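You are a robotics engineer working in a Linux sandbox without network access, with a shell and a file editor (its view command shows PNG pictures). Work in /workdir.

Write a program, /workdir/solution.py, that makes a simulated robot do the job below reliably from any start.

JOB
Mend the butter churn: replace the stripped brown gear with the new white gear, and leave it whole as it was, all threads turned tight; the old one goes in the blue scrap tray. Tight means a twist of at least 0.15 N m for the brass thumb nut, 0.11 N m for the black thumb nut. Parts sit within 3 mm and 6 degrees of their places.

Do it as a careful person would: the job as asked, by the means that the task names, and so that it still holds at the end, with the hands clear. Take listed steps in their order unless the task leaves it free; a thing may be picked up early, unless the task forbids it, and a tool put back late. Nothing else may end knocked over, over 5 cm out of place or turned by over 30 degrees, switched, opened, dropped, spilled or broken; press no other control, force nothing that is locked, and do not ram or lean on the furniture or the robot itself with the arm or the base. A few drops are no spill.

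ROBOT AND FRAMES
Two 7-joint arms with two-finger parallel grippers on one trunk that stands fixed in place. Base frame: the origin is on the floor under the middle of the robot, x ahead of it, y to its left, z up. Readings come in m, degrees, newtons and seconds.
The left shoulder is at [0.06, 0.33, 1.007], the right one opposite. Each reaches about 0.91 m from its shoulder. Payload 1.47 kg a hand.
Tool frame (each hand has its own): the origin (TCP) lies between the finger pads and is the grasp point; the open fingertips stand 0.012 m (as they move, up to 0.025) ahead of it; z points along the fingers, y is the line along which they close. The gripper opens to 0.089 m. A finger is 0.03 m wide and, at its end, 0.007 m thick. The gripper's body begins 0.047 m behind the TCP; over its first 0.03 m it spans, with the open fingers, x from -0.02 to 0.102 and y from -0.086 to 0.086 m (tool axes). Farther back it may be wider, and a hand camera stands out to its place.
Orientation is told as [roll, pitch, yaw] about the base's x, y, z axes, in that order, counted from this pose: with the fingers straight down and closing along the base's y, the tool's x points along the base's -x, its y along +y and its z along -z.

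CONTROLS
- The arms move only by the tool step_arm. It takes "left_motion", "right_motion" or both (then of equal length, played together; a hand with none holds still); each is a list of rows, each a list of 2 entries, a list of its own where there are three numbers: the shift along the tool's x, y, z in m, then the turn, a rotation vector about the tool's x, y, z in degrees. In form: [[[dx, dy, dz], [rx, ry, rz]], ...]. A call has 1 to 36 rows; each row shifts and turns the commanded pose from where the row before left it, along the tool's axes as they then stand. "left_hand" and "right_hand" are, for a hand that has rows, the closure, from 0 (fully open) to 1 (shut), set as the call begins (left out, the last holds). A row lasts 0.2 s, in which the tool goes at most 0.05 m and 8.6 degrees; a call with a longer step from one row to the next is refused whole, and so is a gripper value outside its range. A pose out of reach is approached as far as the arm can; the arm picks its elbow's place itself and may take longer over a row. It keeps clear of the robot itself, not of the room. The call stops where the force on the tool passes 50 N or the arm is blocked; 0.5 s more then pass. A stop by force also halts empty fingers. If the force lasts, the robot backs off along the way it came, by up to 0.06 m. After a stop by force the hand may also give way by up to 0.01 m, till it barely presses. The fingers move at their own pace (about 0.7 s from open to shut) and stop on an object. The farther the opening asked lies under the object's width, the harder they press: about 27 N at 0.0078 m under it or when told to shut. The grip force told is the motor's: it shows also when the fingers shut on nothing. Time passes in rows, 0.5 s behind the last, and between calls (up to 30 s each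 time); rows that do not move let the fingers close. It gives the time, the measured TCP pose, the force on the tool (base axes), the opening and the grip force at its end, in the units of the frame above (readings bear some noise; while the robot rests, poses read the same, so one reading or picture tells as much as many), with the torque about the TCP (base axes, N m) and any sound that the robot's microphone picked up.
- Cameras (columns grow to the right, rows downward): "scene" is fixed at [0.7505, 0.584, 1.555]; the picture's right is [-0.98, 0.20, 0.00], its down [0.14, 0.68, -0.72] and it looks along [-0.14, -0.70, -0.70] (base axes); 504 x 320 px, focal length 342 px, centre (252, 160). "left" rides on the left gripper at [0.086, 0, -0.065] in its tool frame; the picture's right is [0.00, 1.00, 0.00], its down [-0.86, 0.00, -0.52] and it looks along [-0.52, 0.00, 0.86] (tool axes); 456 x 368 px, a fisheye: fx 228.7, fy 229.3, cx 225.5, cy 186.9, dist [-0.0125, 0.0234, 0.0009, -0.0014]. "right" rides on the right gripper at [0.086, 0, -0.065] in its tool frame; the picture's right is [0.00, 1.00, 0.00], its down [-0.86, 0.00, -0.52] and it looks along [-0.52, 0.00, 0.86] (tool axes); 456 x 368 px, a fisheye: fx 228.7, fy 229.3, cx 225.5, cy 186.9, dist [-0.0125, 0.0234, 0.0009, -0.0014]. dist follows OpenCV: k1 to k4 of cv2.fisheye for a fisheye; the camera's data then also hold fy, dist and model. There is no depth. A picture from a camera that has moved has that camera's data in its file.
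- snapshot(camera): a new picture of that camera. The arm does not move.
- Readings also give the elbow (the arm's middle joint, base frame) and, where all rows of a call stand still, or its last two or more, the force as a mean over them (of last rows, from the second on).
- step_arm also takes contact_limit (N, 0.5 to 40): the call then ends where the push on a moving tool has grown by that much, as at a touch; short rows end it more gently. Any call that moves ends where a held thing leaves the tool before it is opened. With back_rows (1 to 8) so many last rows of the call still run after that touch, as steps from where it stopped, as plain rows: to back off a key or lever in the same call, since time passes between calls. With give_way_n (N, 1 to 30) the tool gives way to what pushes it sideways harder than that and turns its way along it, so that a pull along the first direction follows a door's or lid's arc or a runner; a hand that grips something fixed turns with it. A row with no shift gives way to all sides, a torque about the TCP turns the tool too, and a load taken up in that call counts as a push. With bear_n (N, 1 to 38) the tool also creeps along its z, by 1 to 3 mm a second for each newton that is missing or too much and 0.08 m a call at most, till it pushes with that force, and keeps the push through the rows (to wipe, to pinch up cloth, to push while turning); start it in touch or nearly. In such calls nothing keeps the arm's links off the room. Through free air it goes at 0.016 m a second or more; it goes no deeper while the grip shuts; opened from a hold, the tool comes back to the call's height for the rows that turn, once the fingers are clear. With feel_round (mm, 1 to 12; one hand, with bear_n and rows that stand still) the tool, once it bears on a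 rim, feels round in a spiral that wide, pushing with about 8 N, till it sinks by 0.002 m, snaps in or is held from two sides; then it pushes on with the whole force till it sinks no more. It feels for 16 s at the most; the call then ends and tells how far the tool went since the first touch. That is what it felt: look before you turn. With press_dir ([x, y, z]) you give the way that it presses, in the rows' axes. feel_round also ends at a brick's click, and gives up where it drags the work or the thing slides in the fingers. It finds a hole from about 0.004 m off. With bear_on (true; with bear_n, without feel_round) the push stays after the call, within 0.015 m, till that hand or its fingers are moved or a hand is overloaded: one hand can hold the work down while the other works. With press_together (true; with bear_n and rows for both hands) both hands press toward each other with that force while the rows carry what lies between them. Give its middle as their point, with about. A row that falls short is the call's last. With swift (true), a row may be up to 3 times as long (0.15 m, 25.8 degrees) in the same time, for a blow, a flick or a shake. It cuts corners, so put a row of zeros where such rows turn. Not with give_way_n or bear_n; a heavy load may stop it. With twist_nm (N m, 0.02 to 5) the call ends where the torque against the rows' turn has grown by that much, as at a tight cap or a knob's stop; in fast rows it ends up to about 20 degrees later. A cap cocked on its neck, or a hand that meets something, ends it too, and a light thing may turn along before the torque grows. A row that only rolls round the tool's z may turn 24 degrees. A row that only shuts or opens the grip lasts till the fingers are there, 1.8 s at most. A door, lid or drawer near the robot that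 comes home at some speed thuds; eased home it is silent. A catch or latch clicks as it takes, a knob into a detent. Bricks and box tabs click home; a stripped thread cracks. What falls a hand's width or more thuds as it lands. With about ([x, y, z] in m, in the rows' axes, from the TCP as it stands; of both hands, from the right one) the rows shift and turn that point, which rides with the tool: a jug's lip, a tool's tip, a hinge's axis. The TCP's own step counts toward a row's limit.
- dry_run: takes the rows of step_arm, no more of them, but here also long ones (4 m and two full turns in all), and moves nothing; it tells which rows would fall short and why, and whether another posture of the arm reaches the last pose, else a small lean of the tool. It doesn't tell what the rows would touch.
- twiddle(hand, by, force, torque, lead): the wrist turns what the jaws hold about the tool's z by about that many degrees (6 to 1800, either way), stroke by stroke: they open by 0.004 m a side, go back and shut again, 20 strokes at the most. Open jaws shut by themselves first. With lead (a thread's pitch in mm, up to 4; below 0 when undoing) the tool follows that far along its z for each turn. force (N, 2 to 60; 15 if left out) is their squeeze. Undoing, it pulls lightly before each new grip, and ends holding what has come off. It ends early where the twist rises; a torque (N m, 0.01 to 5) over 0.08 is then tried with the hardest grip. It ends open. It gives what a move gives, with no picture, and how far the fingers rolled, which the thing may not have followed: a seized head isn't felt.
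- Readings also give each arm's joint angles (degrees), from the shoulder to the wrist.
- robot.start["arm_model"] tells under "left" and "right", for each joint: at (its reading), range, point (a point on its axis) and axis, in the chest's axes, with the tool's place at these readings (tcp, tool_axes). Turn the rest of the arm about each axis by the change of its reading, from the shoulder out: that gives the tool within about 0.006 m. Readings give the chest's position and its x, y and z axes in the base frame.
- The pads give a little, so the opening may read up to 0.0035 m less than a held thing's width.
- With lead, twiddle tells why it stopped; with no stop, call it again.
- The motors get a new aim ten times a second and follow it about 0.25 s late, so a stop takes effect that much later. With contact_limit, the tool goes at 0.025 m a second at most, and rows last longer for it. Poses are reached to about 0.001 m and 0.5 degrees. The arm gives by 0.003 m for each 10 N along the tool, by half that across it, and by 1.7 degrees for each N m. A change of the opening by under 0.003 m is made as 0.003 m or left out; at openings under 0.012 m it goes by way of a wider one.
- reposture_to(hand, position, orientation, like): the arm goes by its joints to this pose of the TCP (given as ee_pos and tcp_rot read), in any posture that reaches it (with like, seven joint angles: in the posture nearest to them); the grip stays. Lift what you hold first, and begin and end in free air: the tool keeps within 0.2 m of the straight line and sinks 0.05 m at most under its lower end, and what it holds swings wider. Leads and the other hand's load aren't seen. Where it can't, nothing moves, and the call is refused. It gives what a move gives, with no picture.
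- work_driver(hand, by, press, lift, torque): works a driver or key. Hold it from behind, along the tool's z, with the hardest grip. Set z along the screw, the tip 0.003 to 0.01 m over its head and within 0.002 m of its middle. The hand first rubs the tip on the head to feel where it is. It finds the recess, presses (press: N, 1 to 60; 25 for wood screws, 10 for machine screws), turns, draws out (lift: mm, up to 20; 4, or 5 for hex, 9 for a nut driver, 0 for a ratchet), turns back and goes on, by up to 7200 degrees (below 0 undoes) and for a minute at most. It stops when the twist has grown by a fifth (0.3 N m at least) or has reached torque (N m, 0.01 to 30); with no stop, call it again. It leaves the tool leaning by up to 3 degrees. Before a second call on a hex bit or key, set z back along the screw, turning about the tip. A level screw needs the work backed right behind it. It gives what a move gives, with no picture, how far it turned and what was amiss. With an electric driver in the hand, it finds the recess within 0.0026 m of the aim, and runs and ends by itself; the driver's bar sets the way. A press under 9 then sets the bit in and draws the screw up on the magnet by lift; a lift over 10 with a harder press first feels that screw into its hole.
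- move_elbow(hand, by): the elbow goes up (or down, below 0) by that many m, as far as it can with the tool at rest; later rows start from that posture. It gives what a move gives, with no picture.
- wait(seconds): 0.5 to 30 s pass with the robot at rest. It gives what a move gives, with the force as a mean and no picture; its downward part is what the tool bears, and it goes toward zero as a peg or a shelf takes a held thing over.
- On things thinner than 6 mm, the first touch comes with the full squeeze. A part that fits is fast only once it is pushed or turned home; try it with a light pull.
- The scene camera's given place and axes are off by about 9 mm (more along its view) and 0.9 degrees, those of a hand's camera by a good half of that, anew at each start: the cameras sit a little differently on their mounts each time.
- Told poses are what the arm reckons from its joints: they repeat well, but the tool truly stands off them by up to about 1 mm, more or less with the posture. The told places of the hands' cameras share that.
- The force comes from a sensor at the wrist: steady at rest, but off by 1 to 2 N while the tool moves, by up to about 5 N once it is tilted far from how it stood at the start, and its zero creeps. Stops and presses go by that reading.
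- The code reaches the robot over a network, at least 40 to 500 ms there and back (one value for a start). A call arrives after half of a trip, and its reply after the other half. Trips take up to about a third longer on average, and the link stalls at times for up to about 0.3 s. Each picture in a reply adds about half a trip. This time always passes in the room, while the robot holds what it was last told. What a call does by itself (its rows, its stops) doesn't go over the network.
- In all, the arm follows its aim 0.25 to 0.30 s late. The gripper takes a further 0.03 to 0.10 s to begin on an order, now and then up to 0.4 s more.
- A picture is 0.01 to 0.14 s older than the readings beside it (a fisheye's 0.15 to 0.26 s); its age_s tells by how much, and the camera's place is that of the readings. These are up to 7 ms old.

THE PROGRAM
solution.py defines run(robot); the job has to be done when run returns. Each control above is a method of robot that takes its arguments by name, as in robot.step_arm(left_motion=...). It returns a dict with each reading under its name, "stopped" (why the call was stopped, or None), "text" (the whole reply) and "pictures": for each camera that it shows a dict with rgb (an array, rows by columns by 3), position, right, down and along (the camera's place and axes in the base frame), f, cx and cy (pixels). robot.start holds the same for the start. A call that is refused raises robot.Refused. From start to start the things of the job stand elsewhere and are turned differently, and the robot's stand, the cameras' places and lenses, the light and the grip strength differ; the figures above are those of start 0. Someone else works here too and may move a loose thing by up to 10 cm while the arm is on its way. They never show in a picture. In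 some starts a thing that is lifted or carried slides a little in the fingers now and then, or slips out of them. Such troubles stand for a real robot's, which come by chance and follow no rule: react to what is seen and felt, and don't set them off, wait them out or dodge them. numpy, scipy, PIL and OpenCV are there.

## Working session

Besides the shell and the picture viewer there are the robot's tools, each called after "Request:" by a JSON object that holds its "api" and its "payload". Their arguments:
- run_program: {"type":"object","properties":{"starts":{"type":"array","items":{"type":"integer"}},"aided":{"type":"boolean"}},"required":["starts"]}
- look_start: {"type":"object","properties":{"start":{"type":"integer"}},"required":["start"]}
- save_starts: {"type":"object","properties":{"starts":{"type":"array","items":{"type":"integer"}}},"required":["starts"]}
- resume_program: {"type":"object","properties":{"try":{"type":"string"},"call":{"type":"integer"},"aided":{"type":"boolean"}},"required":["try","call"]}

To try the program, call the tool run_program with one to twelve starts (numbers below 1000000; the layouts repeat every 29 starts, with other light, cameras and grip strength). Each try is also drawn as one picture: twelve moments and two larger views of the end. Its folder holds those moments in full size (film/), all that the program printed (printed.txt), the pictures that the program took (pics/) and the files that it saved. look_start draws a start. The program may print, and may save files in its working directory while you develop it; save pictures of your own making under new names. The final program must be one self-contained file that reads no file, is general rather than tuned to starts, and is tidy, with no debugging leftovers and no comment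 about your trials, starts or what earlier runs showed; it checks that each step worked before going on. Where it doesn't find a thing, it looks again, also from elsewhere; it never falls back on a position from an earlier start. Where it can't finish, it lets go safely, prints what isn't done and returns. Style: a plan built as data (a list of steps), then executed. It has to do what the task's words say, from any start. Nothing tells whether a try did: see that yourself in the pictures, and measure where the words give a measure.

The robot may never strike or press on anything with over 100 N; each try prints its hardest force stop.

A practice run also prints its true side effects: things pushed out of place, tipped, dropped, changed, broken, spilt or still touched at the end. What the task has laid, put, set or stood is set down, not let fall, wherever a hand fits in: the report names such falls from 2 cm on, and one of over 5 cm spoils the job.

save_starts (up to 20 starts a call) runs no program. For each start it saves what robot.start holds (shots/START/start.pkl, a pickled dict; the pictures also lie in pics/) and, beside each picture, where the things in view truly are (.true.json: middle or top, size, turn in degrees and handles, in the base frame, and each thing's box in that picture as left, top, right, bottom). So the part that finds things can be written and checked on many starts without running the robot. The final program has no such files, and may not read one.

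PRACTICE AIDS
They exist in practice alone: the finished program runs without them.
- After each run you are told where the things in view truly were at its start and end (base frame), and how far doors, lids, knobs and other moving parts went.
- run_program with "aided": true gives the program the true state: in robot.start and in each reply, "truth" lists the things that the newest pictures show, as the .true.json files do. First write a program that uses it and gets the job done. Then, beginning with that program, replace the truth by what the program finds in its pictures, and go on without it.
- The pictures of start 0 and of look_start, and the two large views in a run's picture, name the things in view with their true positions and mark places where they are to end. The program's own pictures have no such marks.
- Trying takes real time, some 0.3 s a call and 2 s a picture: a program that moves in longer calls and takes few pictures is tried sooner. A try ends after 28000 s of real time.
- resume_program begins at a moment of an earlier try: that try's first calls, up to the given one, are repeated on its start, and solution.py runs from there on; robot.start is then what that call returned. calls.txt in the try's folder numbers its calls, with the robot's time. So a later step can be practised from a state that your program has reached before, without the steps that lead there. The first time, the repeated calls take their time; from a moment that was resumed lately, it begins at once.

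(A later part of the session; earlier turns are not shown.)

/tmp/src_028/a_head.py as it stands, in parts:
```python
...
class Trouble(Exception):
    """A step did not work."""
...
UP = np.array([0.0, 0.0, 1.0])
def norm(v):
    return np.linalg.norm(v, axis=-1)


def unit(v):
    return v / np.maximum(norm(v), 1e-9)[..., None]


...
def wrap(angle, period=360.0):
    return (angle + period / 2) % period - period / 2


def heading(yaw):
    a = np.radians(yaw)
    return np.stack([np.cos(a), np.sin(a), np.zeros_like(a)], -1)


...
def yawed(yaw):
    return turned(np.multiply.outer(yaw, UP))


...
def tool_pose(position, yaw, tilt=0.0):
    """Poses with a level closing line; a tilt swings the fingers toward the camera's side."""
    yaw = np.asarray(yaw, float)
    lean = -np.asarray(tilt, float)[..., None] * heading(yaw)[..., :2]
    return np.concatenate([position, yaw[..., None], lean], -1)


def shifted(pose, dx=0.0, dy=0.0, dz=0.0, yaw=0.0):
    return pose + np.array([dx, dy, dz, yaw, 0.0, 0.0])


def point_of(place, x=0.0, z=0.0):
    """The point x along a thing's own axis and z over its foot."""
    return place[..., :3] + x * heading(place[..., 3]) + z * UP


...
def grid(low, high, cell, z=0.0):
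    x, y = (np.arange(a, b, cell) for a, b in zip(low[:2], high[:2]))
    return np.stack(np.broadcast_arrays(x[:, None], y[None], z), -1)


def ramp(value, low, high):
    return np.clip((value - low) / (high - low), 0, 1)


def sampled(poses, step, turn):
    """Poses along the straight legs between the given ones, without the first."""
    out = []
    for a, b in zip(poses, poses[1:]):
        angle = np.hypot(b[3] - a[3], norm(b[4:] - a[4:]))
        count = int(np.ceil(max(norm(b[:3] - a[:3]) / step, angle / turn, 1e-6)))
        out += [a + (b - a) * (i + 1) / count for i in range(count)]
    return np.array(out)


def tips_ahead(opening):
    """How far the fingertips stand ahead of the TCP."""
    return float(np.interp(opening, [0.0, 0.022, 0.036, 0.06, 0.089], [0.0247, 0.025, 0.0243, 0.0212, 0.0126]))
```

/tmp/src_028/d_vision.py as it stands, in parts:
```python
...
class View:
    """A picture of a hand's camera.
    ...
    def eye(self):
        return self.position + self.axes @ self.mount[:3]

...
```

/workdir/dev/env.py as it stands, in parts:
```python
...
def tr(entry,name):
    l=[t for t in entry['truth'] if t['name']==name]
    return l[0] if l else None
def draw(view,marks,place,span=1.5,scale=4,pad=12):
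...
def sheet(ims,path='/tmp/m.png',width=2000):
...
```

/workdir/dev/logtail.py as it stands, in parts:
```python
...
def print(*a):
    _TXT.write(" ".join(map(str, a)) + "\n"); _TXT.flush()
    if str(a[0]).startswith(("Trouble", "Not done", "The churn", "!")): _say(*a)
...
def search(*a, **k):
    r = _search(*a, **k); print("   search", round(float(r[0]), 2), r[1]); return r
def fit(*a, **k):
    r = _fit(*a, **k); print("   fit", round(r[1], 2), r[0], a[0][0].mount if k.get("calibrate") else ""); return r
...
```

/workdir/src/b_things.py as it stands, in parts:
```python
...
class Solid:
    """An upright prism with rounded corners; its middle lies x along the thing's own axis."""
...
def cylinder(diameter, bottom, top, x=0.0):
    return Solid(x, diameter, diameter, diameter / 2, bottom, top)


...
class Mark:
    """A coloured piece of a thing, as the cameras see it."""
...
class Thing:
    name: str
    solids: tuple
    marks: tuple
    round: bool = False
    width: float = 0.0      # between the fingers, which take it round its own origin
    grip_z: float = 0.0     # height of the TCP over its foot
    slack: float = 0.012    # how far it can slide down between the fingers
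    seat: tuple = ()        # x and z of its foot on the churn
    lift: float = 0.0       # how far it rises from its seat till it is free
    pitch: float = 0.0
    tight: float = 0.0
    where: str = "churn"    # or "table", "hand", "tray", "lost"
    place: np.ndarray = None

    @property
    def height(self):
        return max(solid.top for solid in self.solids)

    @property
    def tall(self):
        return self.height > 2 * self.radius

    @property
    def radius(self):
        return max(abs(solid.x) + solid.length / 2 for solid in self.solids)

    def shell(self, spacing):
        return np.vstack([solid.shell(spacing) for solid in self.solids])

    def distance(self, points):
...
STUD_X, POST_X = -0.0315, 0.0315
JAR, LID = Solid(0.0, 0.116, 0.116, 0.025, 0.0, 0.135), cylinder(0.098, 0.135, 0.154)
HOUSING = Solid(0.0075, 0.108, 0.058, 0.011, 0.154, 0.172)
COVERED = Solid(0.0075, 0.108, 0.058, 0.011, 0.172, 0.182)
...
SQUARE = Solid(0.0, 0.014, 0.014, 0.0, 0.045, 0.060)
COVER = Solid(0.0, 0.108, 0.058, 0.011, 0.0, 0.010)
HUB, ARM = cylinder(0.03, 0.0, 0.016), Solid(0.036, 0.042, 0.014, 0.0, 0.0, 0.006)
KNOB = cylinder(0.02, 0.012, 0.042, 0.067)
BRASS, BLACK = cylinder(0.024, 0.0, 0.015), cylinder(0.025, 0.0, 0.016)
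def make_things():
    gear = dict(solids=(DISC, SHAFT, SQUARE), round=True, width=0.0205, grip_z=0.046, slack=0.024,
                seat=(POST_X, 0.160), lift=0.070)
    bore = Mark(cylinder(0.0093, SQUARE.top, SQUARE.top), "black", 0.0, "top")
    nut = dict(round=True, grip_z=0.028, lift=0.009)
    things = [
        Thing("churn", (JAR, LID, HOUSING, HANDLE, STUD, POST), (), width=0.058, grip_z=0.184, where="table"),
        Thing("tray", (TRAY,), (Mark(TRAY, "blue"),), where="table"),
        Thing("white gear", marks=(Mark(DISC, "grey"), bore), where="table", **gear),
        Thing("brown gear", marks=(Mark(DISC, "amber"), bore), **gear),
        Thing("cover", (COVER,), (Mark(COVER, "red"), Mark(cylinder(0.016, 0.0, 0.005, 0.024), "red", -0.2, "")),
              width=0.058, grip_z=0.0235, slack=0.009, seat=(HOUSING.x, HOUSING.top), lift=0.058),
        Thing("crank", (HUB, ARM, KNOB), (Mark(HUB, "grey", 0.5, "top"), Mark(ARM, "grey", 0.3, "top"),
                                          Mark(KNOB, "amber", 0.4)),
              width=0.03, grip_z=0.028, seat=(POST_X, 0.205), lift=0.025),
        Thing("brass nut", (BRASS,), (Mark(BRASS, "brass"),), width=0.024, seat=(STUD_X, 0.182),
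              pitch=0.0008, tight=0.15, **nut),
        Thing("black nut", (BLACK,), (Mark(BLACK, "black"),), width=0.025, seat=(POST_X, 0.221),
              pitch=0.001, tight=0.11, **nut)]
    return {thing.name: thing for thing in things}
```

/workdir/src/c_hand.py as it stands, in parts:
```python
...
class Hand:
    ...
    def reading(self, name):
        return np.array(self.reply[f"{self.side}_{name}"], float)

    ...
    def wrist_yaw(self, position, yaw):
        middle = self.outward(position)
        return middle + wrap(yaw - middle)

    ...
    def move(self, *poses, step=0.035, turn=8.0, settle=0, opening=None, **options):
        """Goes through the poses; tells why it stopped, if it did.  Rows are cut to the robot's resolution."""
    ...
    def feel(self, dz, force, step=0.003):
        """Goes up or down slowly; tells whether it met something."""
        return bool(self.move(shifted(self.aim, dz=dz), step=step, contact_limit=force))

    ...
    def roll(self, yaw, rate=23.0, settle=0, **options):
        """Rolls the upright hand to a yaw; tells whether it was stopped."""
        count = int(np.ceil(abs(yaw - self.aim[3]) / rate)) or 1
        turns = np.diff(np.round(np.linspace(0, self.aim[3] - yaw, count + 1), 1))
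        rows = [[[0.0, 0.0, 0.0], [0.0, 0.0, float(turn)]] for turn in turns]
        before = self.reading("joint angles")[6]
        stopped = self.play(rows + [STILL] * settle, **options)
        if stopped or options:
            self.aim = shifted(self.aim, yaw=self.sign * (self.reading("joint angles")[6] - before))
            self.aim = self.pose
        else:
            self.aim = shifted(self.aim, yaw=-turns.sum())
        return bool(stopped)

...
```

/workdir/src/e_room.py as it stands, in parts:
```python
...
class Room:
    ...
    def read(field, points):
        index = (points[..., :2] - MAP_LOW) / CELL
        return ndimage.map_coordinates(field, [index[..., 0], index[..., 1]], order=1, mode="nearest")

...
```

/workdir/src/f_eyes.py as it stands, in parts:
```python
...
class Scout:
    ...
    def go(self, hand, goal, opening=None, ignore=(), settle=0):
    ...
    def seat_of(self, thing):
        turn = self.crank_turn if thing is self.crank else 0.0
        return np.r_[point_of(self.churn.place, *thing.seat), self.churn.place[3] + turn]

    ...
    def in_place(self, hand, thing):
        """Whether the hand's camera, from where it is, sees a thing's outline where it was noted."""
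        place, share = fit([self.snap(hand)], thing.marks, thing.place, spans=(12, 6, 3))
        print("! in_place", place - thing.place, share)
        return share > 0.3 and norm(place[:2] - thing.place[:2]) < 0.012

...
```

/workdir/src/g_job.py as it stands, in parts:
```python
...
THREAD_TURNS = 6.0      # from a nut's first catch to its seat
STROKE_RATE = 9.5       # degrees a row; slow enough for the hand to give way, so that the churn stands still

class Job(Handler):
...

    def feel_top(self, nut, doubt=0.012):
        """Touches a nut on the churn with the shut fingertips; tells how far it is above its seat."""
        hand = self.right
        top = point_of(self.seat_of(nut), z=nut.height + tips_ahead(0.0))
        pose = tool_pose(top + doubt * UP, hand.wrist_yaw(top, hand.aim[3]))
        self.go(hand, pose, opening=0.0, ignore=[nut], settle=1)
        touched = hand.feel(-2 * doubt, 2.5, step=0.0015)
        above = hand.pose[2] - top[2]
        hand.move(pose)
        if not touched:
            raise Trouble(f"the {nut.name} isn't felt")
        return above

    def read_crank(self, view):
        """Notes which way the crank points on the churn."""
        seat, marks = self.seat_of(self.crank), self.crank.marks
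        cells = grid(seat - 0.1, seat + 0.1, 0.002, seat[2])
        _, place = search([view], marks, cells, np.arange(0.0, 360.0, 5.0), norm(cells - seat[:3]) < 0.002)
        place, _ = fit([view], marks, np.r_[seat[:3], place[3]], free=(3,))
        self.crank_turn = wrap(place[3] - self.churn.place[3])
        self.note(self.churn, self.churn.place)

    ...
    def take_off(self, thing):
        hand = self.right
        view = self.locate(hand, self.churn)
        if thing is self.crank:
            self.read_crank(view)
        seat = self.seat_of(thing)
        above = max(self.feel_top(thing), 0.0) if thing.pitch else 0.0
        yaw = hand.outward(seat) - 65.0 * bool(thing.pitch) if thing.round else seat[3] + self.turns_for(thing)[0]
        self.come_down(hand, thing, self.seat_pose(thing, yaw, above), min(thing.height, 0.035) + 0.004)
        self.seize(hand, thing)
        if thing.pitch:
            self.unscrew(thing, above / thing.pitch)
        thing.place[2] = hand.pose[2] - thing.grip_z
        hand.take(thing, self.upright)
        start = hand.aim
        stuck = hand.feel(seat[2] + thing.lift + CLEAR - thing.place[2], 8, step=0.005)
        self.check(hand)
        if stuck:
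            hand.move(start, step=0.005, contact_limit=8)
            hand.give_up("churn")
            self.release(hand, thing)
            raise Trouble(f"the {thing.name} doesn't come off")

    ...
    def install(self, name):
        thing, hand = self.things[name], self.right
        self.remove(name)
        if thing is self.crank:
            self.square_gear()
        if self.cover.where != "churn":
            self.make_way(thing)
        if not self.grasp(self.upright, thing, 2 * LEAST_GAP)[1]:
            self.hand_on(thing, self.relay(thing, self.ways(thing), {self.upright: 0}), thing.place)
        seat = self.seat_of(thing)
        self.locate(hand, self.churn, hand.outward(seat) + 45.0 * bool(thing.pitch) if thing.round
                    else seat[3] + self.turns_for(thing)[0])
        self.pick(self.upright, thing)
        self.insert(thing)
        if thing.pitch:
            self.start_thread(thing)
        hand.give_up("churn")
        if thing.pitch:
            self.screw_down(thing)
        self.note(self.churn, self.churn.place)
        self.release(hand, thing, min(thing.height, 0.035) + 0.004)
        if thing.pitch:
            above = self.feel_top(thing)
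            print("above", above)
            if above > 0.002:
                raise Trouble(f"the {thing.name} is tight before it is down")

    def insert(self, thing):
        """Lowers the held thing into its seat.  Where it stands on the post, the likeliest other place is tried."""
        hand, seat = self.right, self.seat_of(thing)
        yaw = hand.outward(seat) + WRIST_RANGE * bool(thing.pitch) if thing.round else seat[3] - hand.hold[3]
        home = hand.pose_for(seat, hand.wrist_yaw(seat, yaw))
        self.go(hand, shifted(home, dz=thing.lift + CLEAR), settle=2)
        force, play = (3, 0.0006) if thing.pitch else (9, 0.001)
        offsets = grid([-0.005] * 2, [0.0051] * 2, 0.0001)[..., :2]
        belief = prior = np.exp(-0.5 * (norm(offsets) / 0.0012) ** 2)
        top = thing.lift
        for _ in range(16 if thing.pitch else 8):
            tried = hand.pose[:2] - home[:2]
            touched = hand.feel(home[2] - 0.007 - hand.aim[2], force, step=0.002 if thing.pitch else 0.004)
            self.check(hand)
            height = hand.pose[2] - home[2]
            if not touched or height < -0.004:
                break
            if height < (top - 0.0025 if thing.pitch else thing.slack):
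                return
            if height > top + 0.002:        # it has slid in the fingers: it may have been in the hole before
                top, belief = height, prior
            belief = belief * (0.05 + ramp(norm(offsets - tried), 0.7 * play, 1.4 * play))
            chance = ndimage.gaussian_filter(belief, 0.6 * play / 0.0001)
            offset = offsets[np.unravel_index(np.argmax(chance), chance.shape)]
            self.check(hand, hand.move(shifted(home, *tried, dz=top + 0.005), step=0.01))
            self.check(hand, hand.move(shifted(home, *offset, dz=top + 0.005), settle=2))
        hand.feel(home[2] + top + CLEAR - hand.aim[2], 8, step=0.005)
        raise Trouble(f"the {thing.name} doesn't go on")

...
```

```bash
cd /workdir; cat > dev/inserts2.py <<'EOF'
import sys,glob,re,numpy as np, cv2
np.set_printoptions(precision=1,suppress=True,linewidth=200)
data={}
for d in sorted(sum((glob.glob('/workdir/runs/'+p) for p in sys.argv[1:]),[])):
    cur=None;tries=[];prev=None
    def flush():
        if len(tries)>1:
            p=np.array(tries)
            if p[-1,2]<p[:-1,2].mean()-0.002: data.setdefault(cur,[]).append((d,p))
        tries.clear()
    for l in open(d+'/trace.txt'):
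        if l.startswith('== step'): flush(); cur=l.split("'")[1] if "'" in l else None
        m=re.search(r"p\[(.*?)\] r\[(.*?)\] F\[(.*?)\] T\[(.*?)\]",l)
        if not m: continue
        v=np.array([[*map(float,m[k].split())] for k in (1,3,4)])
        if re.search(r"insert>feel>move.*contact_limit': (3|9)\}",l): tries.append(np.r_[v[0],v[1]-prev[1],v[2]-prev[2],prev[0]])
        prev=v
    flush()
ims=[]
for k in ('brass nut','black nut','crank'):
    im=np.full((600,600,3),255,'u1'); cv2.putText(im,k,(5,20),0,0.7,(0,0,0))
    for r in (1,2,3): cv2.circle(im,(300,300),r*70,(200,200,200))
    for d,p in data.get(k,[]):
        top=np.max(p[:-1,2])
        for q in p[:-1]:
            o=(q[:2]-p[-1,:2])*70000+300; dz=(top-q[2])*1000
            c=(0,0,int(min(255,dz*170)))
            cv2.circle(im,tuple(o.astype(int)),4,c,-1); cv2.arrowedLine(im,tuple(o.astype(int)),tuple((o+q[3:5]*50).astype(int)),c,1,cv2.LINE_AA)
    ims.append(im)
cv2.imwrite('/tmp/m.png',np.hstack(ims))
EOF
python3 dev/inserts2.py '02[6789]*' '03*'
```

```text
Traceback (most recent call last):
  File "/workdir/dev/inserts2.py", line 11, in <module>
    for l in open(d+'/trace.txt'):
             ~~~~^^^^^^^^^^^^^^^^
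FileNotFoundError: [Errno 2] No such file or directory: '/workdir/runs/030_start62/trace.txt'
```

View /tmp/m.png

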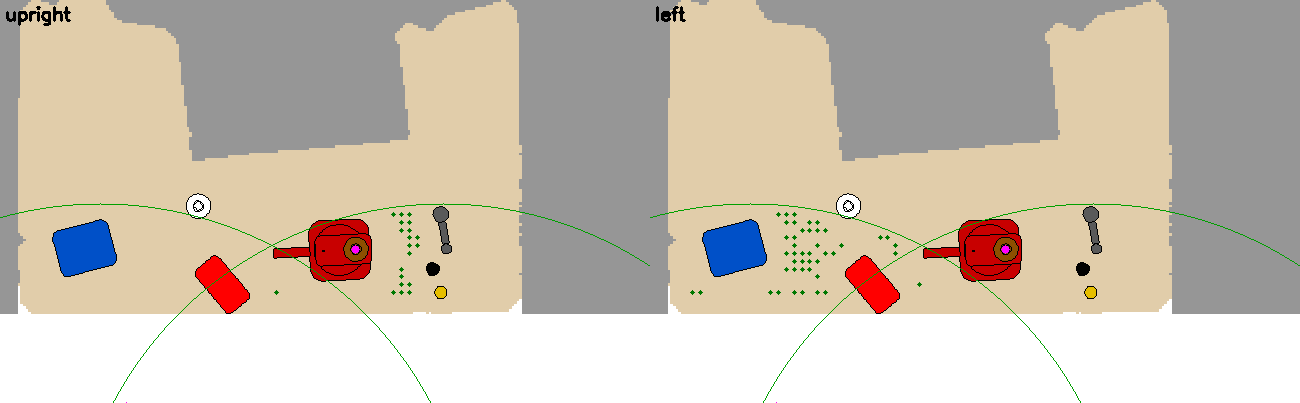

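```bash
cd /workdir; python3 dev/inserts2.py '02[789]*' '031*' && echo ok
```

```text
ok
```

View /tmp/m.png

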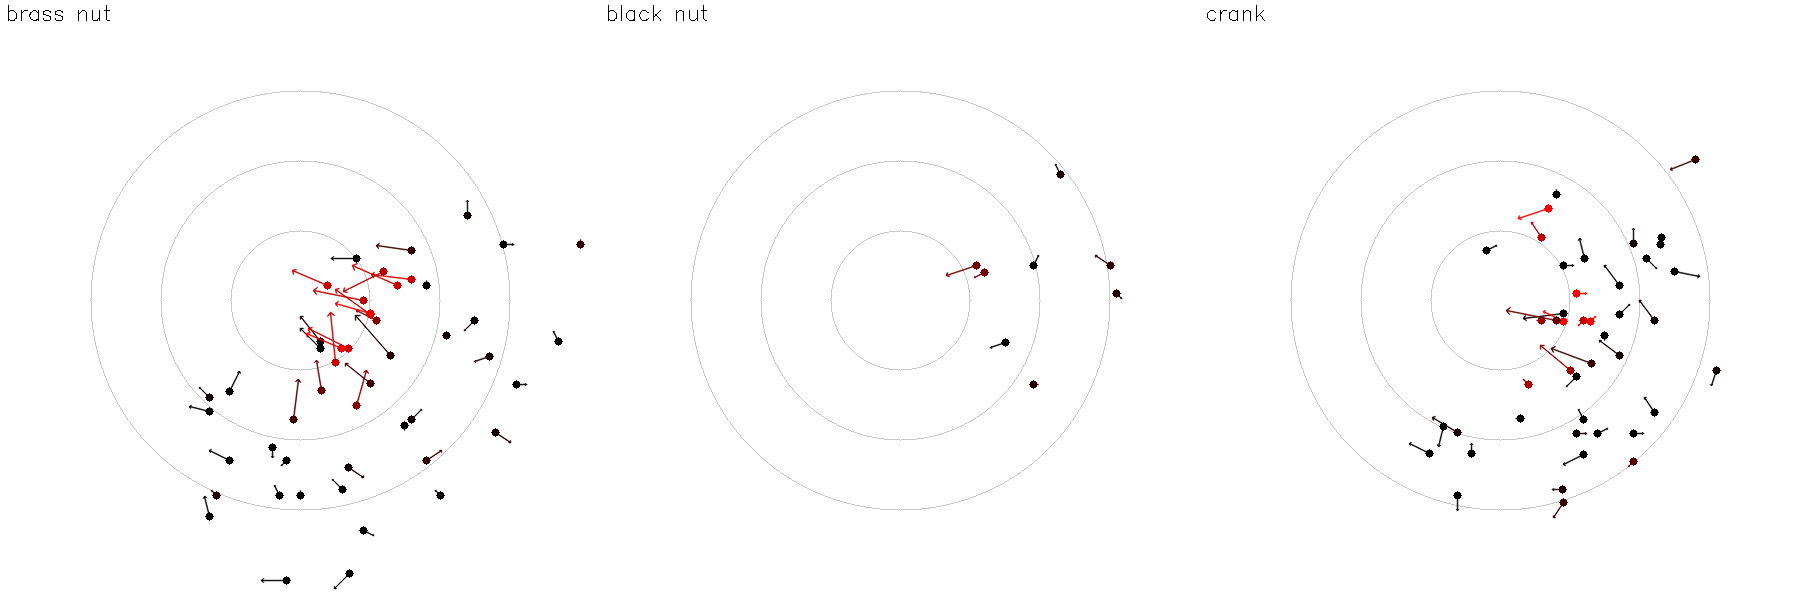

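```bash
cd /workdir; cat > dev/inserts3.py <<'EOF'
exec(open('/workdir/dev/env.py').read())
import re
np.set_printoptions(precision=1)
out={}
for d in sorted(sum((glob.glob('/workdir/runs/'+p) for p in sys.argv[1:]),[])):
    log=pickle.load(open(d+'/log.pkl','rb'))['log']
    cur=None; st={}
    def flush():
        if 'tries' in st and 'churn' in st and cur:
            p=np.array(st['tries']); e=st['e']; c=tr(e,'butter churn')
            if c is None or (len(p)>1 and p[-1,2]>p[:-1,2].mean()-0.002): return
            x={'brass nut':STUD_X,'cover':HOUSING.x}.get(cur,POST_X)
            true=np.array(c['centre'][:2])+heading(np.array(float(c['yaw'])))[:2]*(x+0.0335)
            seat=point_of(st['churn'],x)[:2]
            R=lambda yaw: yawed(yaw)[:2,:2]
            out.setdefault(cur,[]).append(1e3*np.r_[seat-true,(seat-true)@R(e['pose'][3]),p[0,:2]-seat,p[-1,:2]-true,(p[-1,:2]-true)@R(p[-1,3]),p[-1,:2]-seat])
    for l in open(d+'/trace.txt'):
        if l.startswith('== step'): flush(); st={}; cur=l.split("'")[1] if "install" in l else None
        m=re.search(r"snap (\d+) .*install>locate>snap",l)
        if m: st['e']=log[int(m[1])]
        m=re.search(r"note churn \[(.*)\]",l)
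        if m and 'tries' not in st: st['churn']=np.array([*map(float,m[1].split())])
        m=re.search(r"insert>feel>move.*contact_limit': (3|9)\} p\[(.*?)\] r\[(.*?)\]",l)
        if m: st.setdefault('tries',[]).append([*map(float,m[2].split()),float(m[3].split()[2])])
    flush()
print('seat-true(base) (viewhand) first-seat  final-true(base) (hand) final-seat')
for k,v in out.items(): v=np.array(v); print(k,len(v),'\n mean',v.mean(0),'\n sd  ',v.std(0))
EOF
python3 dev/inserts3.py '02[89]*' '031*'; grep -h "buttec" runs/031_start67/trace.txt | head -2 | cut -c1-400
```

```text
#4 snap 0 survey>overview>snap [buttec [0.69 -0.202 0.855] -102 0] [whiteg [0.784 0.1 0.77] -91 0] [gearc [0.682 -0.241 0.917] -102 0] [churnc [0.67 -0.296 0.963] -102 3] [thumbn [0.69 -0.204 0.929] -102 0] [thumbn [0.677 -0.265 0.969] -102 0] [browng [0.677 -0.265 0.93] -102 0]
#6 snap 1 survey>overview>snap [buttec [0.69 -0.202 0.855] -102 0] [whiteg [0.784 0.1 0.77] -91 0] [gearc [0.682 -0.241 0.917] -102 0] [churnc [0.67 -0.296 0.963] -102 3] [thumbn [0.69 -0.204 0.929] -102 0] [thumbn [0.677 -0.265 0.969] -102 0] [browng [0.677 -0.265 0.93] -102 0]Traceback (most recent call last):
  File "/workdir/dev/inserts3.py", line 18, in <module>
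    if l.startswith('== step'): flush(); st={}; cur=l.split("'")[1] if "install" in l else None
                                ~~~~~^^
  File "/workdir/dev/inserts3.py", line 10, in flush
    p=np.array(st['tries']); e=st['e']; c=tr(e,'butter churn')
                               ~~^^^^^
KeyError: 'e'
```

```bash
cd /workdir; sed -i "s/if 'tries' in st and 'churn' in st and cur:/if 'tries' in st and 'churn' in st and 'e' in st and cur:/" dev/inserts3.py; python3 dev/inserts3.py '02[89]*' '031*'
```

```text
seat-true(base) (viewhand) first-seat  final-true(base) (hand) final-seat
white gear 6 
 mean [-0.2  1.2 -0.1 -1.3  0.  -0.7 -0.1  0.5  0.  -0.7  0.  -0.7] 
 sd   [0.9 0.5 0.7 0.6 0.3 0.2 1.1 0.6 0.9 0.8 0.3 0.2]
cover 6 
 mean [ 0.4  1.2 -1.3  0.6  0.4  0.1  0.8  1.3 -1.3  1.1  0.4  0.1] 
 sd   [1.  0.5 0.5 0.8 0.3 0.5 0.9 0.8 0.9 0.6 0.3 0.5]
brass nut 6 
 mean [ 0.9  1.5 -1.9  0.   0.4 -0.6  0.   0.5 -0.1  0.5 -0.8 -1.1] 
 sd   [1.1 0.6 0.3 1.  0.5 0.5 0.4 0.5 0.4 0.5 0.8 0.9]
crank 21 
 mean [ 0.6  1.3 -1.4  0.8  0.1  0.1  0.2  1.  -1.2  0.2 -0.4 -0.3] 
 sd   [1.2 0.8 0.9 0.9 0.5 0.4 0.9 0.8 0.8 0.7 0.7 1.1]
```

```bash
cd /workdir; cat > /tmp/a.py <<'EOF'
exec(open('/workdir/dev/env.py').read())
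np.set_printoptions(precision=2)
rows=[];late=[]
for d in sorted(glob.glob('/workdir/runs/0[23]*_start*')):
    if not os.path.exists(d+'/log.pkl'): continue
    log=pickle.load(open(d+'/log.pkl','rb'))['log']
    N=['butter churn','brass thumb nut','gear cover','black thumb nut','stripped brown gear']
    for e in log[:3]:
        t=[tr(e,n) for n in N]
        if all(t):
            R=yawed(float(t[0]['yaw']))[:2,:2]; rows.append([(np.array(x['centre'][:2])-t[1]['centre'][:2])@R*1e3 for x in t]); break
    N=['butter churn','brass thumb nut','gear cover','new white gear']
    for e in log[::-1]:
        t=[tr(e,n) for n in N]
        if all(t) and t[1]['centre'][2]>0.92 and t[3]['centre'][2]>0.92:
            R=yawed(float(t[0]['yaw']))[:2,:2]; late.append([(np.array(x['centre'][:2])-t[1]['centre'][:2])@R*1e3 for x in t]); break
print(len(rows),np.mean(rows,0),np.std(rows,0)); print(len(late),np.mean(late,0),np.std(late,0))
EOF
python3 /tmp/a.py
```

```text
53 [[-7.53 -0.87]
 [ 0.    0.  ]
 [34.16  2.33]
 [59.53 -0.65]
 [56.98 -0.83]] [[42.76  6.1 ]
 [ 0.    0.  ]
 [27.   16.96]
 [24.31  4.83]
 [42.76  6.15]]
13 [[-1.65  0.1 ]
 [ 0.    0.  ]
 [37.88  0.24]
 [62.59  0.2 ]] [[0.51 0.3 ]
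 [0.   0.  ]
 [0.74 0.66]
 [0.37 0.55]]
```

```bash
cd /workdir; cat > /tmp/a.py <<'EOF'
exec(open('/workdir/dev/env.py').read())
import json
np.set_printoptions(precision=2)
rows=[]
N=['butter churn','brass thumb nut','gear cover','black thumb nut','stripped brown gear','churn crank']
def add(truth):
    t=[tr({'truth':truth},n) for n in N]
    if all(t) and all(x['centre'][2]>0.85 for x in t):
        R=yawed(float(t[0]['yaw']))[:2,:2]; rows.append([np.r_[(np.array(x['centre'][:2])-t[1]['centre'][:2])@R*1e3,x['centre'][2]*1e3] for x in t]); return t
seen=set()
for f in sorted(glob.glob('/workdir/shots/*/pics/*scene*.true.json')):
    j=json.load(open(f)); j=j if isinstance(j,list) else j.get('things',j)
    t=add(j)
print(len(rows)); print(np.c_[np.mean(rows,0),np.std(rows,0)]); print(*t,sep='\n')
EOF
python3 /tmp/a.py
```

```text
29
[[ -1.62  -0.03 855.     0.47   0.44   0.  ]
 [  0.     0.   929.     0.     0.     0.  ]
 [ 37.97   0.07 917.     0.46   0.39   0.  ]
 [ 62.97   0.04 969.     0.4    0.51   0.  ]
 [ 62.97   0.04 930.     0.4    0.51   0.  ]
 [ 94.44  -0.06 963.     0.44   0.75   0.  ]]
{'name': 'butter churn', 'centre': [0.69, -0.202, 0.855], 'size': [0.187, 0.116, 0.23], 'yaw': -102.0, 'tilt': 0, 'foot_top_z': [0.74, 0.97], 'box': [263, 134, 320, 193]}
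{'name': 'brass thumb nut', 'centre': [0.69, -0.203, 0.929], 'size': [0.024, 0.024, 0.015], 'yaw': -102.0, 'tilt': 0, 'foot_top_z': [0.922, 0.937], 'box': [289, 126, 298, 135]}
{'name': 'gear cover', 'centre': [0.682, -0.241, 0.917], 'size': [0.108, 0.058, 0.01], 'yaw': -102.0, 'tilt': 0, 'foot_top_z': [0.912, 0.922], 'box': [284, 120, 320, 142]}
{'name': 'black thumb nut', 'centre': [0.677, -0.265, 0.969], 'size': [0.025, 0.025, 0.016], 'yaw': -102.0, 'tilt': 0, 'foot_top_z': [0.961, 0.977], 'box': [308, 107, 318, 116]}
{'name': 'stripped brown gear', 'centre': [0.677, -0.265, 0.93], 'size': [0.047, 0.047, 0.06], 'yaw': -102.0, 'tilt': 0, 'foot_top_z': [0.9, 0.96], 'box': [308, 122, 315, 128]}
{'name': 'churn crank', 'centre': [0.67, -0.296, 0.963], 'size': [0.092, 0.03, 0.045], 'yaw': -102.0, 'tilt': 3, 'foot_top_z': [0.939, 0.988], 'box': [307, 113, 321, 123]}
```

```bash
cd /workdir; cat > /tmp/a.py <<'EOF'
exec(open('/workdir/dev/env.py').read())
np.set_printoptions(precision=2)
V=[]
for d in sorted(glob.glob('/workdir/runs/02[5-9]*_start*')+glob.glob('/workdir/runs/031*')):
    if not os.path.exists(d+'/log.pkl'): continue
    for e in pickle.load(open(d+'/log.pkl','rb'))['log']:
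        t=tr(e,'churn crank')
        if 'pick' in e['who'] and t and t['centre'][2]<0.8 and e['things']['crank'][0]=='table':
            p=np.r_[t['centre'][:2],0.74,t['yaw']]; p[:3]=point_of(p,-0.031)
            v=View(e['pic'],e['mount'])
            if norm(v.eye[:2]-p[:2])<0.07 and abs(wrap(e['pose'][3]-p[3]))<25: V.append((v,p))
print(len(V),t)
for hub,arm,kb,kt in [(16,6,12,42),(19,6,12,42),(19,9,12,42),(19,9,15,45),(18,8,12,45),(19,6,6,45),(19,12,15,45),(19,19,19,45)]:
    marks=(Mark(cylinder(0.03,0,hub/1e3),'grey',0.5,'top'),Mark(Solid(0.036,0.042,0.014,0,0,arm/1e3),'grey',0.3,'top'),Mark(cylinder(0.02,kb/1e3,kt/1e3,0.067),'amber',0.4))
    r=[]
    for v,p in V:
        q,s=fit([v],marks,p); r.append(np.r_[((q-p)[:3]@yawed(p[3]))[:2]*1e3,q[3]-p[3],s])
    print(hub,arm,kb,kt,np.mean(r,0),np.std(r,0))
marks=make_things()['crank'].marks
sheet([draw(v,marks,fit([v],marks,p)[0],scale=4) for v,p in V[:8]])
EOF
python3 /tmp/a.py
```

```text
28 {'name': 'churn crank', 'centre': [0.581, -0.286, 0.762], 'size': [0.092, 0.03, 0.045], 'yaw': -170.0, 'tilt': 0, 'foot_top_z': [0.74, 0.785]}
16 6 12 42 [-0.19  0.04  0.04  0.79] [0.67 0.75 0.64 0.04]
19 6 12 42 [ 0.01  0.05 -0.01  0.81] [0.69 0.72 0.66 0.03]
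19 9 12 42 [0.03 0.03 0.02 0.82] [0.69 0.71 0.66 0.03]
19 9 15 45 [-0.09  0.05 -0.09  0.77] [0.74 0.73 0.71 0.04]
18 8 12 45 [-0.19  0.05 -0.07  0.77] [0.72 0.74 0.7  0.04]
19 6 6 45 [-0.05  0.06 -0.08  0.75] [0.73 0.74 0.7  0.04]
19 12 15 45 [-0.11  0.03 -0.11  0.78] [0.74 0.72 0.76 0.04]
19 19 19 45 [-0.08  0.01 -0.18  0.73] [0.78 0.72 0.9  0.06]
```

View /tmp/m.png

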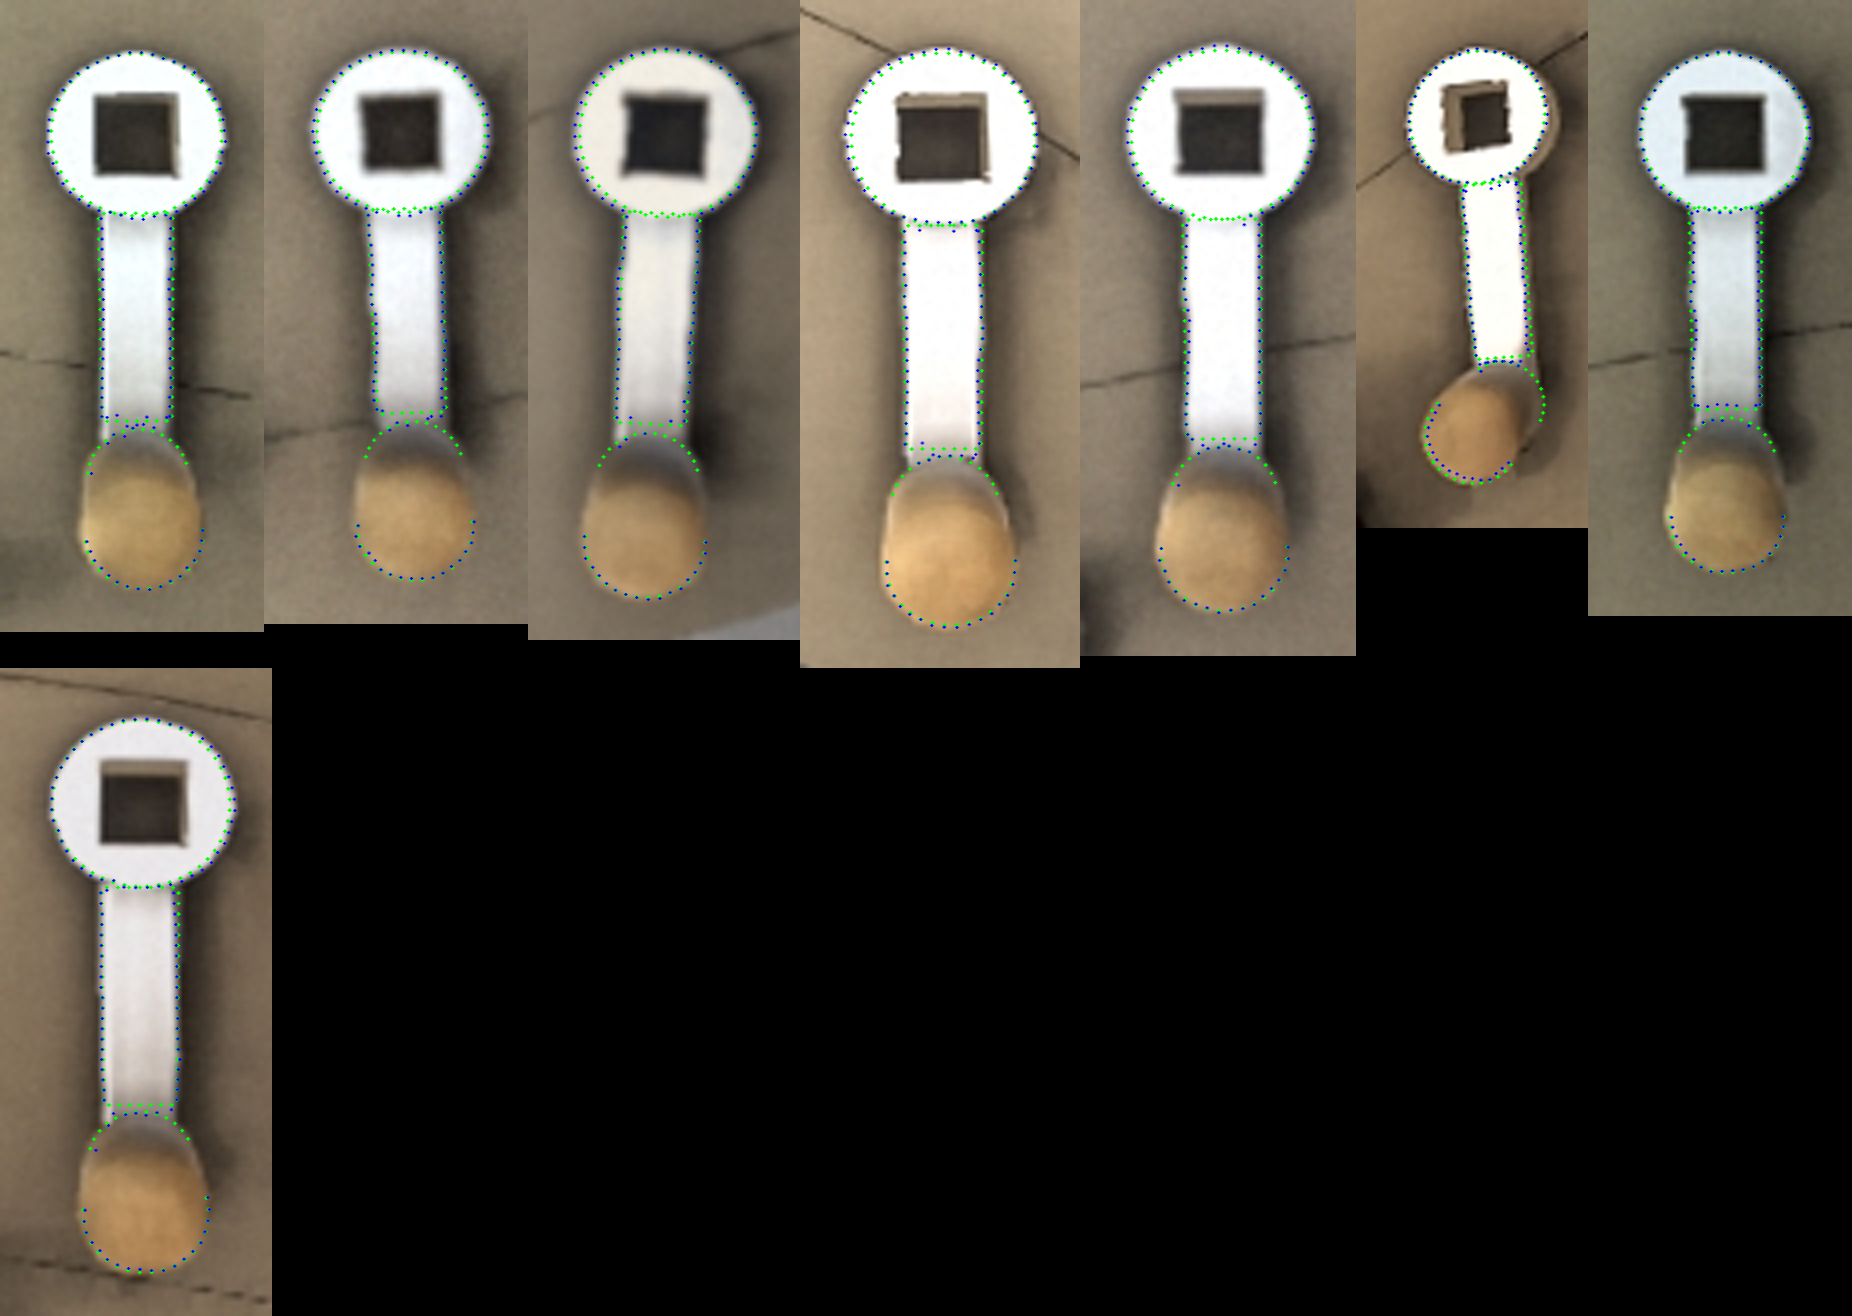

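```bash
cd /workdir; python3 - <<'EOF'
import re
def sub(path, a, b, n=1):
    s=open(path).read(); assert s.count(a)>=1, (path,a); assert n is None or s.count(a)==n,(path,a,s.count(a)); open(path,'w').write(s.replace(a,b))
B='src/b_things.py'; G='src/g_job.py'; A='src/a_head.py'; C='src/c_hand.py'; F='src/f_eyes.py'
sub(B,'Solid(0.0075, 0.108','Solid(0.0065, 0.108',2)
sub(B,'HUB, ARM = cylinder(0.03, 0.0, 0.016), Solid(0.036, 0.042, 0.014, 0.0, 0.0, 0.006)','HUB, ARM = cylinder(0.03, 0.0, 0.019), Solid(0.036, 0.042, 0.014, 0.0, 0.0, 0.009)')
sub(B,'cylinder(0.016, 0.0, 0.005, 0.024)','cylinder(0.016, 0.0, 0.005, 0.025)')
sub(B,'seat=(POST_X, 0.205), lift=0.025)','seat=(POST_X, 0.202), lift=0.028)')
sub(B,'''    @property
    def tall(self):''','''    @property
    def face(self):
        """The point of its top, in its own frame, on which fingertips may come down: x and z."""
        x = -0.012 if self.radius > 0.05 and len(self.solids) == 1 else 0.0
        return x, max(solid.top for solid in self.solids if solid.x == 0.0)

    @property
    def tall(self):''') if False else None
sub(B,'''    lift: float = 0.0       # how far it rises from its seat till it is free
''','''    lift: float = 0.0       # how far it rises from its seat till it is free
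    face: tuple = ()        # x and z of a point of its top that fingertips can touch
''')
sub(B,'seat=(POST_X, 0.160), lift=0.070)','seat=(POST_X, 0.160), lift=0.070, face=(0.0, SQUARE.top))')
sub(B,'seat=(HOUSING.x, HOUSING.top), lift=0.058),','seat=(HOUSING.x, HOUSING.top), lift=0.058,\n              face=(-0.011, COVER.top)),')
sub(B,'lift=0.028),','lift=0.028, face=(0.0, HUB.top)),')
sub(B,'pitch=0.0008, tight=0.15, **nut)','face=(0.0, BRASS.top), pitch=0.0008, tight=0.15, **nut)')
sub(B,'pitch=0.001, tight=0.11, **nut)','face=(0.0, BLACK.top), pitch=0.001, tight=0.11, **nut)')
sub(A,'''def sampled(poses''','''def bell(value, spread):
    return np.exp(-0.5 * (value / spread) ** 2)


def sampled(poses''')
s=open(G).read()
a=s.index('    def feel_top('); b=s.index('    def read_crank(')
s=s[:a]+'''    def feel_top(self, thing, doubt=0.012):
        """Touches a part on the churn with the fingertips, astride its post; tells how far it is above its seat."""
        hand = self.right
        top = point_of(self.seat_of(thing), *thing.face) + tips_ahead(ASTRIDE) * UP
        pose = tool_pose(top + doubt * UP, hand.wrist_yaw(top, hand.aim[3]))
        self.go(hand, pose, opening=ASTRIDE, ignore=[thing], settle=1)
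        touched = hand.feel(-2 * doubt, 2.5, step=0.0015)
        above = hand.pose[2] - top[2]
        hand.move(pose)
        if not touched:
            raise Trouble(f"the {thing.name} isn't felt")
        return above

'''+s[b:]
open(G,'w').write(s)
sub(G,'''STROKE_RATE = 9.5 ''','''ASTRIDE = 0.012         # an opening that has room for the post
STROKE_RATE = 9.5 ''')
sub(G,'''        if thing.pitch:
            above = self.feel_top(thing)
            print("above", above)
            if above > 0.002:
                raise Trouble(f"the {thing.name} is tight before it is down")
''','''        above = self.feel_top(thing)
        print("! above", name, round(above * 1000, 1))
        if above > 0.002:
            raise Trouble(f"the {thing.name} isn't down on its seat")
''')
sub(G,'''        force, play = (3, 0.0006) if thing.pitch else (9, 0.001)
        offsets = grid([-0.005] * 2, [0.0051] * 2, 0.0001)[..., :2]
        belief = prior = np.exp(-0.5 * (norm(offsets) / 0.0012) ** 2)
        top = thing.lift
        for _ in range(16 if thing.pitch else 8):
            tried = hand.pose[:2] - home[:2]
            touched = hand.feel(home[2] - 0.007 - hand.aim[2], force, step=0.002 if thing.pitch else 0.004)
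''','''        force, play, nudge = (3, 0.0006, 0.9) if thing.pitch else (9, 0.001, 0.5)
        offsets = grid([-0.005] * 2, [0.0051] * 2, 0.0001)[..., :2]
        belief = prior = bell(norm(offsets), 0.0014)
        top = thing.lift
        for _ in range(12):
            tried, idle = hand.pose[:2] - home[:2], hand.reading("force")[:2]
            touched = hand.feel(home[2] - 0.011 - hand.aim[2], force, step=0.002 if thing.pitch else 0.004)
''')
sub(G,'''            belief = belief * (0.05 + ramp(norm(offsets - tried), 0.7 * play, 1.4 * play))
''','''            miss = norm(offsets - tried)
            lead_in = nudge * unit(offsets - tried) * ramp(miss, 0.0021, 0.0015)[..., None]
            agreement = bell(norm(hand.reading("force")[:2] - idle - lead_in), 0.35)
            belief = belief * (0.05 + ramp(miss, 0.7 * play, 1.4 * play)) * (0.1 + agreement)
''')
sub(G,'''        """Lowers the held thing into its seat.  Where it stands on the post, the likeliest other place is tried."""''','''        """Lowers the held thing into its seat.  Where it stands on the post, the likeliest other place is tried.

        After a near miss the hole's lead-in nudges the hand toward the right place.
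        """''')
sub(C,'''            self.aim = shifted(self.aim, yaw=self.sign * (self.reading("joint angles")[6] - before))
            self.aim = self.pose
''','''            self.aim = shifted(self.aim, yaw=self.sign * (self.reading("joint angles")[6] - before))
            self.aim = self.pose    # its yaw counts whole turns as the wrist's joint does
''')
sub(F,'''        print("! in_place", place - thing.place, share)\n''','''        print("in_place", place - thing.place, share)\n''')
EOF
python3 dev/build.py src/*.py dev/logtail.py
```

```text
1511 lines
```

Request:
{"api": "run_program", "payload": {"starts": [72,73,74,75], "aided": true}}

```text
start 72: the program ran to its end; ended at 935 s after 372 calls; force stops 0; side effects: none; picture: runs/032_start72/film.png
truly, at the start (base frame, m): butter churn middle [0.693, -0.165, 0.855], turned -134.0 degrees; new white gear middle [0.59, -0.391, 0.77], turned -30.0 degrees; gear cover middle [0.665, -0.193, 0.917], turned -134.0 degrees; churn crank middle [0.627, -0.234, 0.963], turned -134.0 degrees; brass thumb nut middle [0.692, -0.166, 0.929], turned -134.0 degrees; black thumb nut middle [0.648, -0.211, 0.969], turned -134.0 degrees; stripped brown gear middle [0.648, -0.211, 0.93], turned -134.0 degrees; churn scrap top [0.629, 0.104, 0.744], turned -122.0 degrees; blue scrap tray middle [0.629, 0.104, 0.751], turned -122.0 degrees
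truly, at the end (base frame, m): butter churn middle [0.693, -0.165, 0.855], turned -134.0 degrees; new white gear middle [0.649, -0.212, 0.93], turned -44.0 degrees; gear cover middle [0.666, -0.194, 0.917], turned -134.0 degrees; churn crank middle [0.628, -0.235, 0.963], turned -134.0 degrees; brass thumb nut middle [0.692, -0.166, 0.929], turned -42.0 degrees; black thumb nut middle [0.649, -0.211, 0.969], turned 146.0 degrees; stripped brown gear middle [0.628, 0.104, 0.774], turned -105.0 degrees; churn scrap top [0.629, 0.104, 0.744], turned -122.0 degrees
! above white gear -0.0
! above cover 0.2
! above brass nut -0.0
! above crank -0.9
! above black nut 0.2
! crank 0.42413994007148403 0.06310216627801424
The churn is mended.

start 73: the program ran to its end; ended at 472 s after 216 calls; force stops 0; side effects: none; picture: runs/032_start73/film.png
truly, at the start (base frame, m): butter churn middle [0.644, -0.141, 0.855], turned -76.0 degrees; new white gear middle [0.671, 0.094, 0.77], turned -156.0 degrees; gear cover middle [0.654, -0.179, 0.917], turned -76.0 degrees; churn crank middle [0.668, -0.234, 0.963], turned -76.0 degrees; brass thumb nut middle [0.645, -0.142, 0.929], turned -76.0 degrees; black thumb nut middle [0.66, -0.203, 0.969], turned -76.0 degrees; stripped brown gear middle [0.66, -0.203, 0.93], turned -76.0 degrees; churn scrap top [0.646, 0.209, 0.744], turned -79.0 degrees
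truly, at the end (base frame, m): butter churn middle [0.644, -0.14, 0.855], turned -76.0 degrees; new white gear middle [0.671, 0.094, 0.77], turned -156.0 degrees; gear cover middle [0.731, -0.294, 0.745], turned 160.0 degrees; churn crank middle [0.699, -0.39, 0.762], turned -170.0 degrees; brass thumb nut middle [0.582, -0.4, 0.747], turned 139.0 degrees; black thumb nut middle [0.625, -0.355, 0.748], turned 126.0 degrees; stripped brown gear middle [0.58, 0.064, 0.77], turned -47.0 degrees; churn scrap top [0.646, 0.209, 0.744], turned -79.0 degrees; blue scrap tray middle [0.646, 0.209, 0.751], turned -79.0 degrees
Trouble at 'put the brown gear in the tray': the tray can't be made out
Trouble at 'put the brown gear in the tray': the tray can't be made out
Trouble at 'put the brown gear in the tray': the tray can't be made out
Trouble at 'put the brown gear in the tray': the tray can't be made out
Not done: put the brown gear in the tray; fit the white gear; stand the churn where it stood; fit the cover; screw on the brass nut; fit the crank; screw on the black nut; point the crank as it was; take the hands away

start 74: the program ran to its end; ended at 1031 s after 379 calls; force stops 0; side effects: none; picture: runs/032_start74/film.png
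truly, at the start (base frame, m): butter churn middle [0.69, -0.118, 0.855], turned -102.0 degrees; new white gear middle [0.749, -0.271, 0.77], turned 83.0 degrees; gear cover middle [0.681, -0.157, 0.917], turned -102.0 degrees; churn crank middle [0.67, -0.212, 0.963], turned -102.0 degrees; brass thumb nut middle [0.689, -0.12, 0.929], turned -102.0 degrees; black thumb nut middle [0.676, -0.182, 0.969], turned -102.0 degrees; stripped brown gear middle [0.676, -0.182, 0.93], turned -102.0 degrees; churn scrap top [0.625, 0.078, 0.744], turned -58.0 degrees
truly, at the end (base frame, m): butter churn middle [0.689, -0.119, 0.855], turned -102.0 degrees; new white gear middle [0.676, -0.182, 0.93], turned 77.0 degrees; gear cover middle [0.681, -0.158, 0.917], turned -102.0 degrees; churn crank middle [0.669, -0.213, 0.963], turned -104.0 degrees; brass thumb nut middle [0.689, -0.12, 0.929], turned -12.0 degrees; black thumb nut middle [0.676, -0.182, 0.969], turned -179.0 degrees; stripped brown gear middle [0.625, 0.078, 0.774], turned -75.0 degrees; churn scrap top [0.625, 0.078, 0.744], turned -58.0 degrees
! above white gear 0.1
Trouble at 'fit the cover': the right hand has missed the cover
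! above cover -0.2
! above brass nut 0.0
! above crank -0.9
! above black nut 0.0
! crank -0.7560428830454953 0.1272419909657856
The churn is mended.

start 75: the program ran to its end; ended at 1076 s after 439 calls; force stops 0; side effects: none; picture: runs/032_start75/film.png
truly, at the start (base frame, m): butter churn middle [0.724, -0.166, 0.855], turned -102.0 degrees; new white gear middle [0.853, -0.109, 0.77], turned 47.0 degrees; gear cover middle [0.715, -0.204, 0.917], turned -102.0 degrees; churn crank middle [0.703, -0.259, 0.963], turned -102.0 degrees; brass thumb nut middle [0.723, -0.167, 0.929], turned -102.0 degrees; black thumb nut middle [0.71, -0.229, 0.969], turned -102.0 degrees; stripped brown gear middle [0.71, -0.229, 0.93], turned -102.0 degrees; churn scrap top [0.716, 0.314, 0.744], turned -105.0 degrees
truly, at the end (base frame, m): butter churn middle [0.723, -0.169, 0.855], turned -100.0 degrees; new white gear middle [0.713, -0.233, 0.93], turned 76.0 degrees; gear cover middle [0.716, -0.208, 0.917], turned -100.0 degrees; churn crank middle [0.706, -0.263, 0.963], turned -104.0 degrees; brass thumb nut middle [0.723, -0.17, 0.929], turned -10.0 degrees; black thumb nut middle [0.712, -0.232, 0.969], turned 177.0 degrees; stripped brown gear middle [0.717, 0.315, 0.774], turned -22.0 degrees; churn scrap top [0.716, 0.314, 0.744], turned -105.0 degrees
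Trouble at 'fit the white gear': the right hand has missed the white gear
Trouble at 'fit the white gear': the right hand can't get at the white gear
! above white gear -0.1
! above cover 0.2
! above brass nut -0.1
! above crank -1.1
! above black nut -0.1
! crank -2.0790840160166226 0.08420470125611246
The churn is mended.
```

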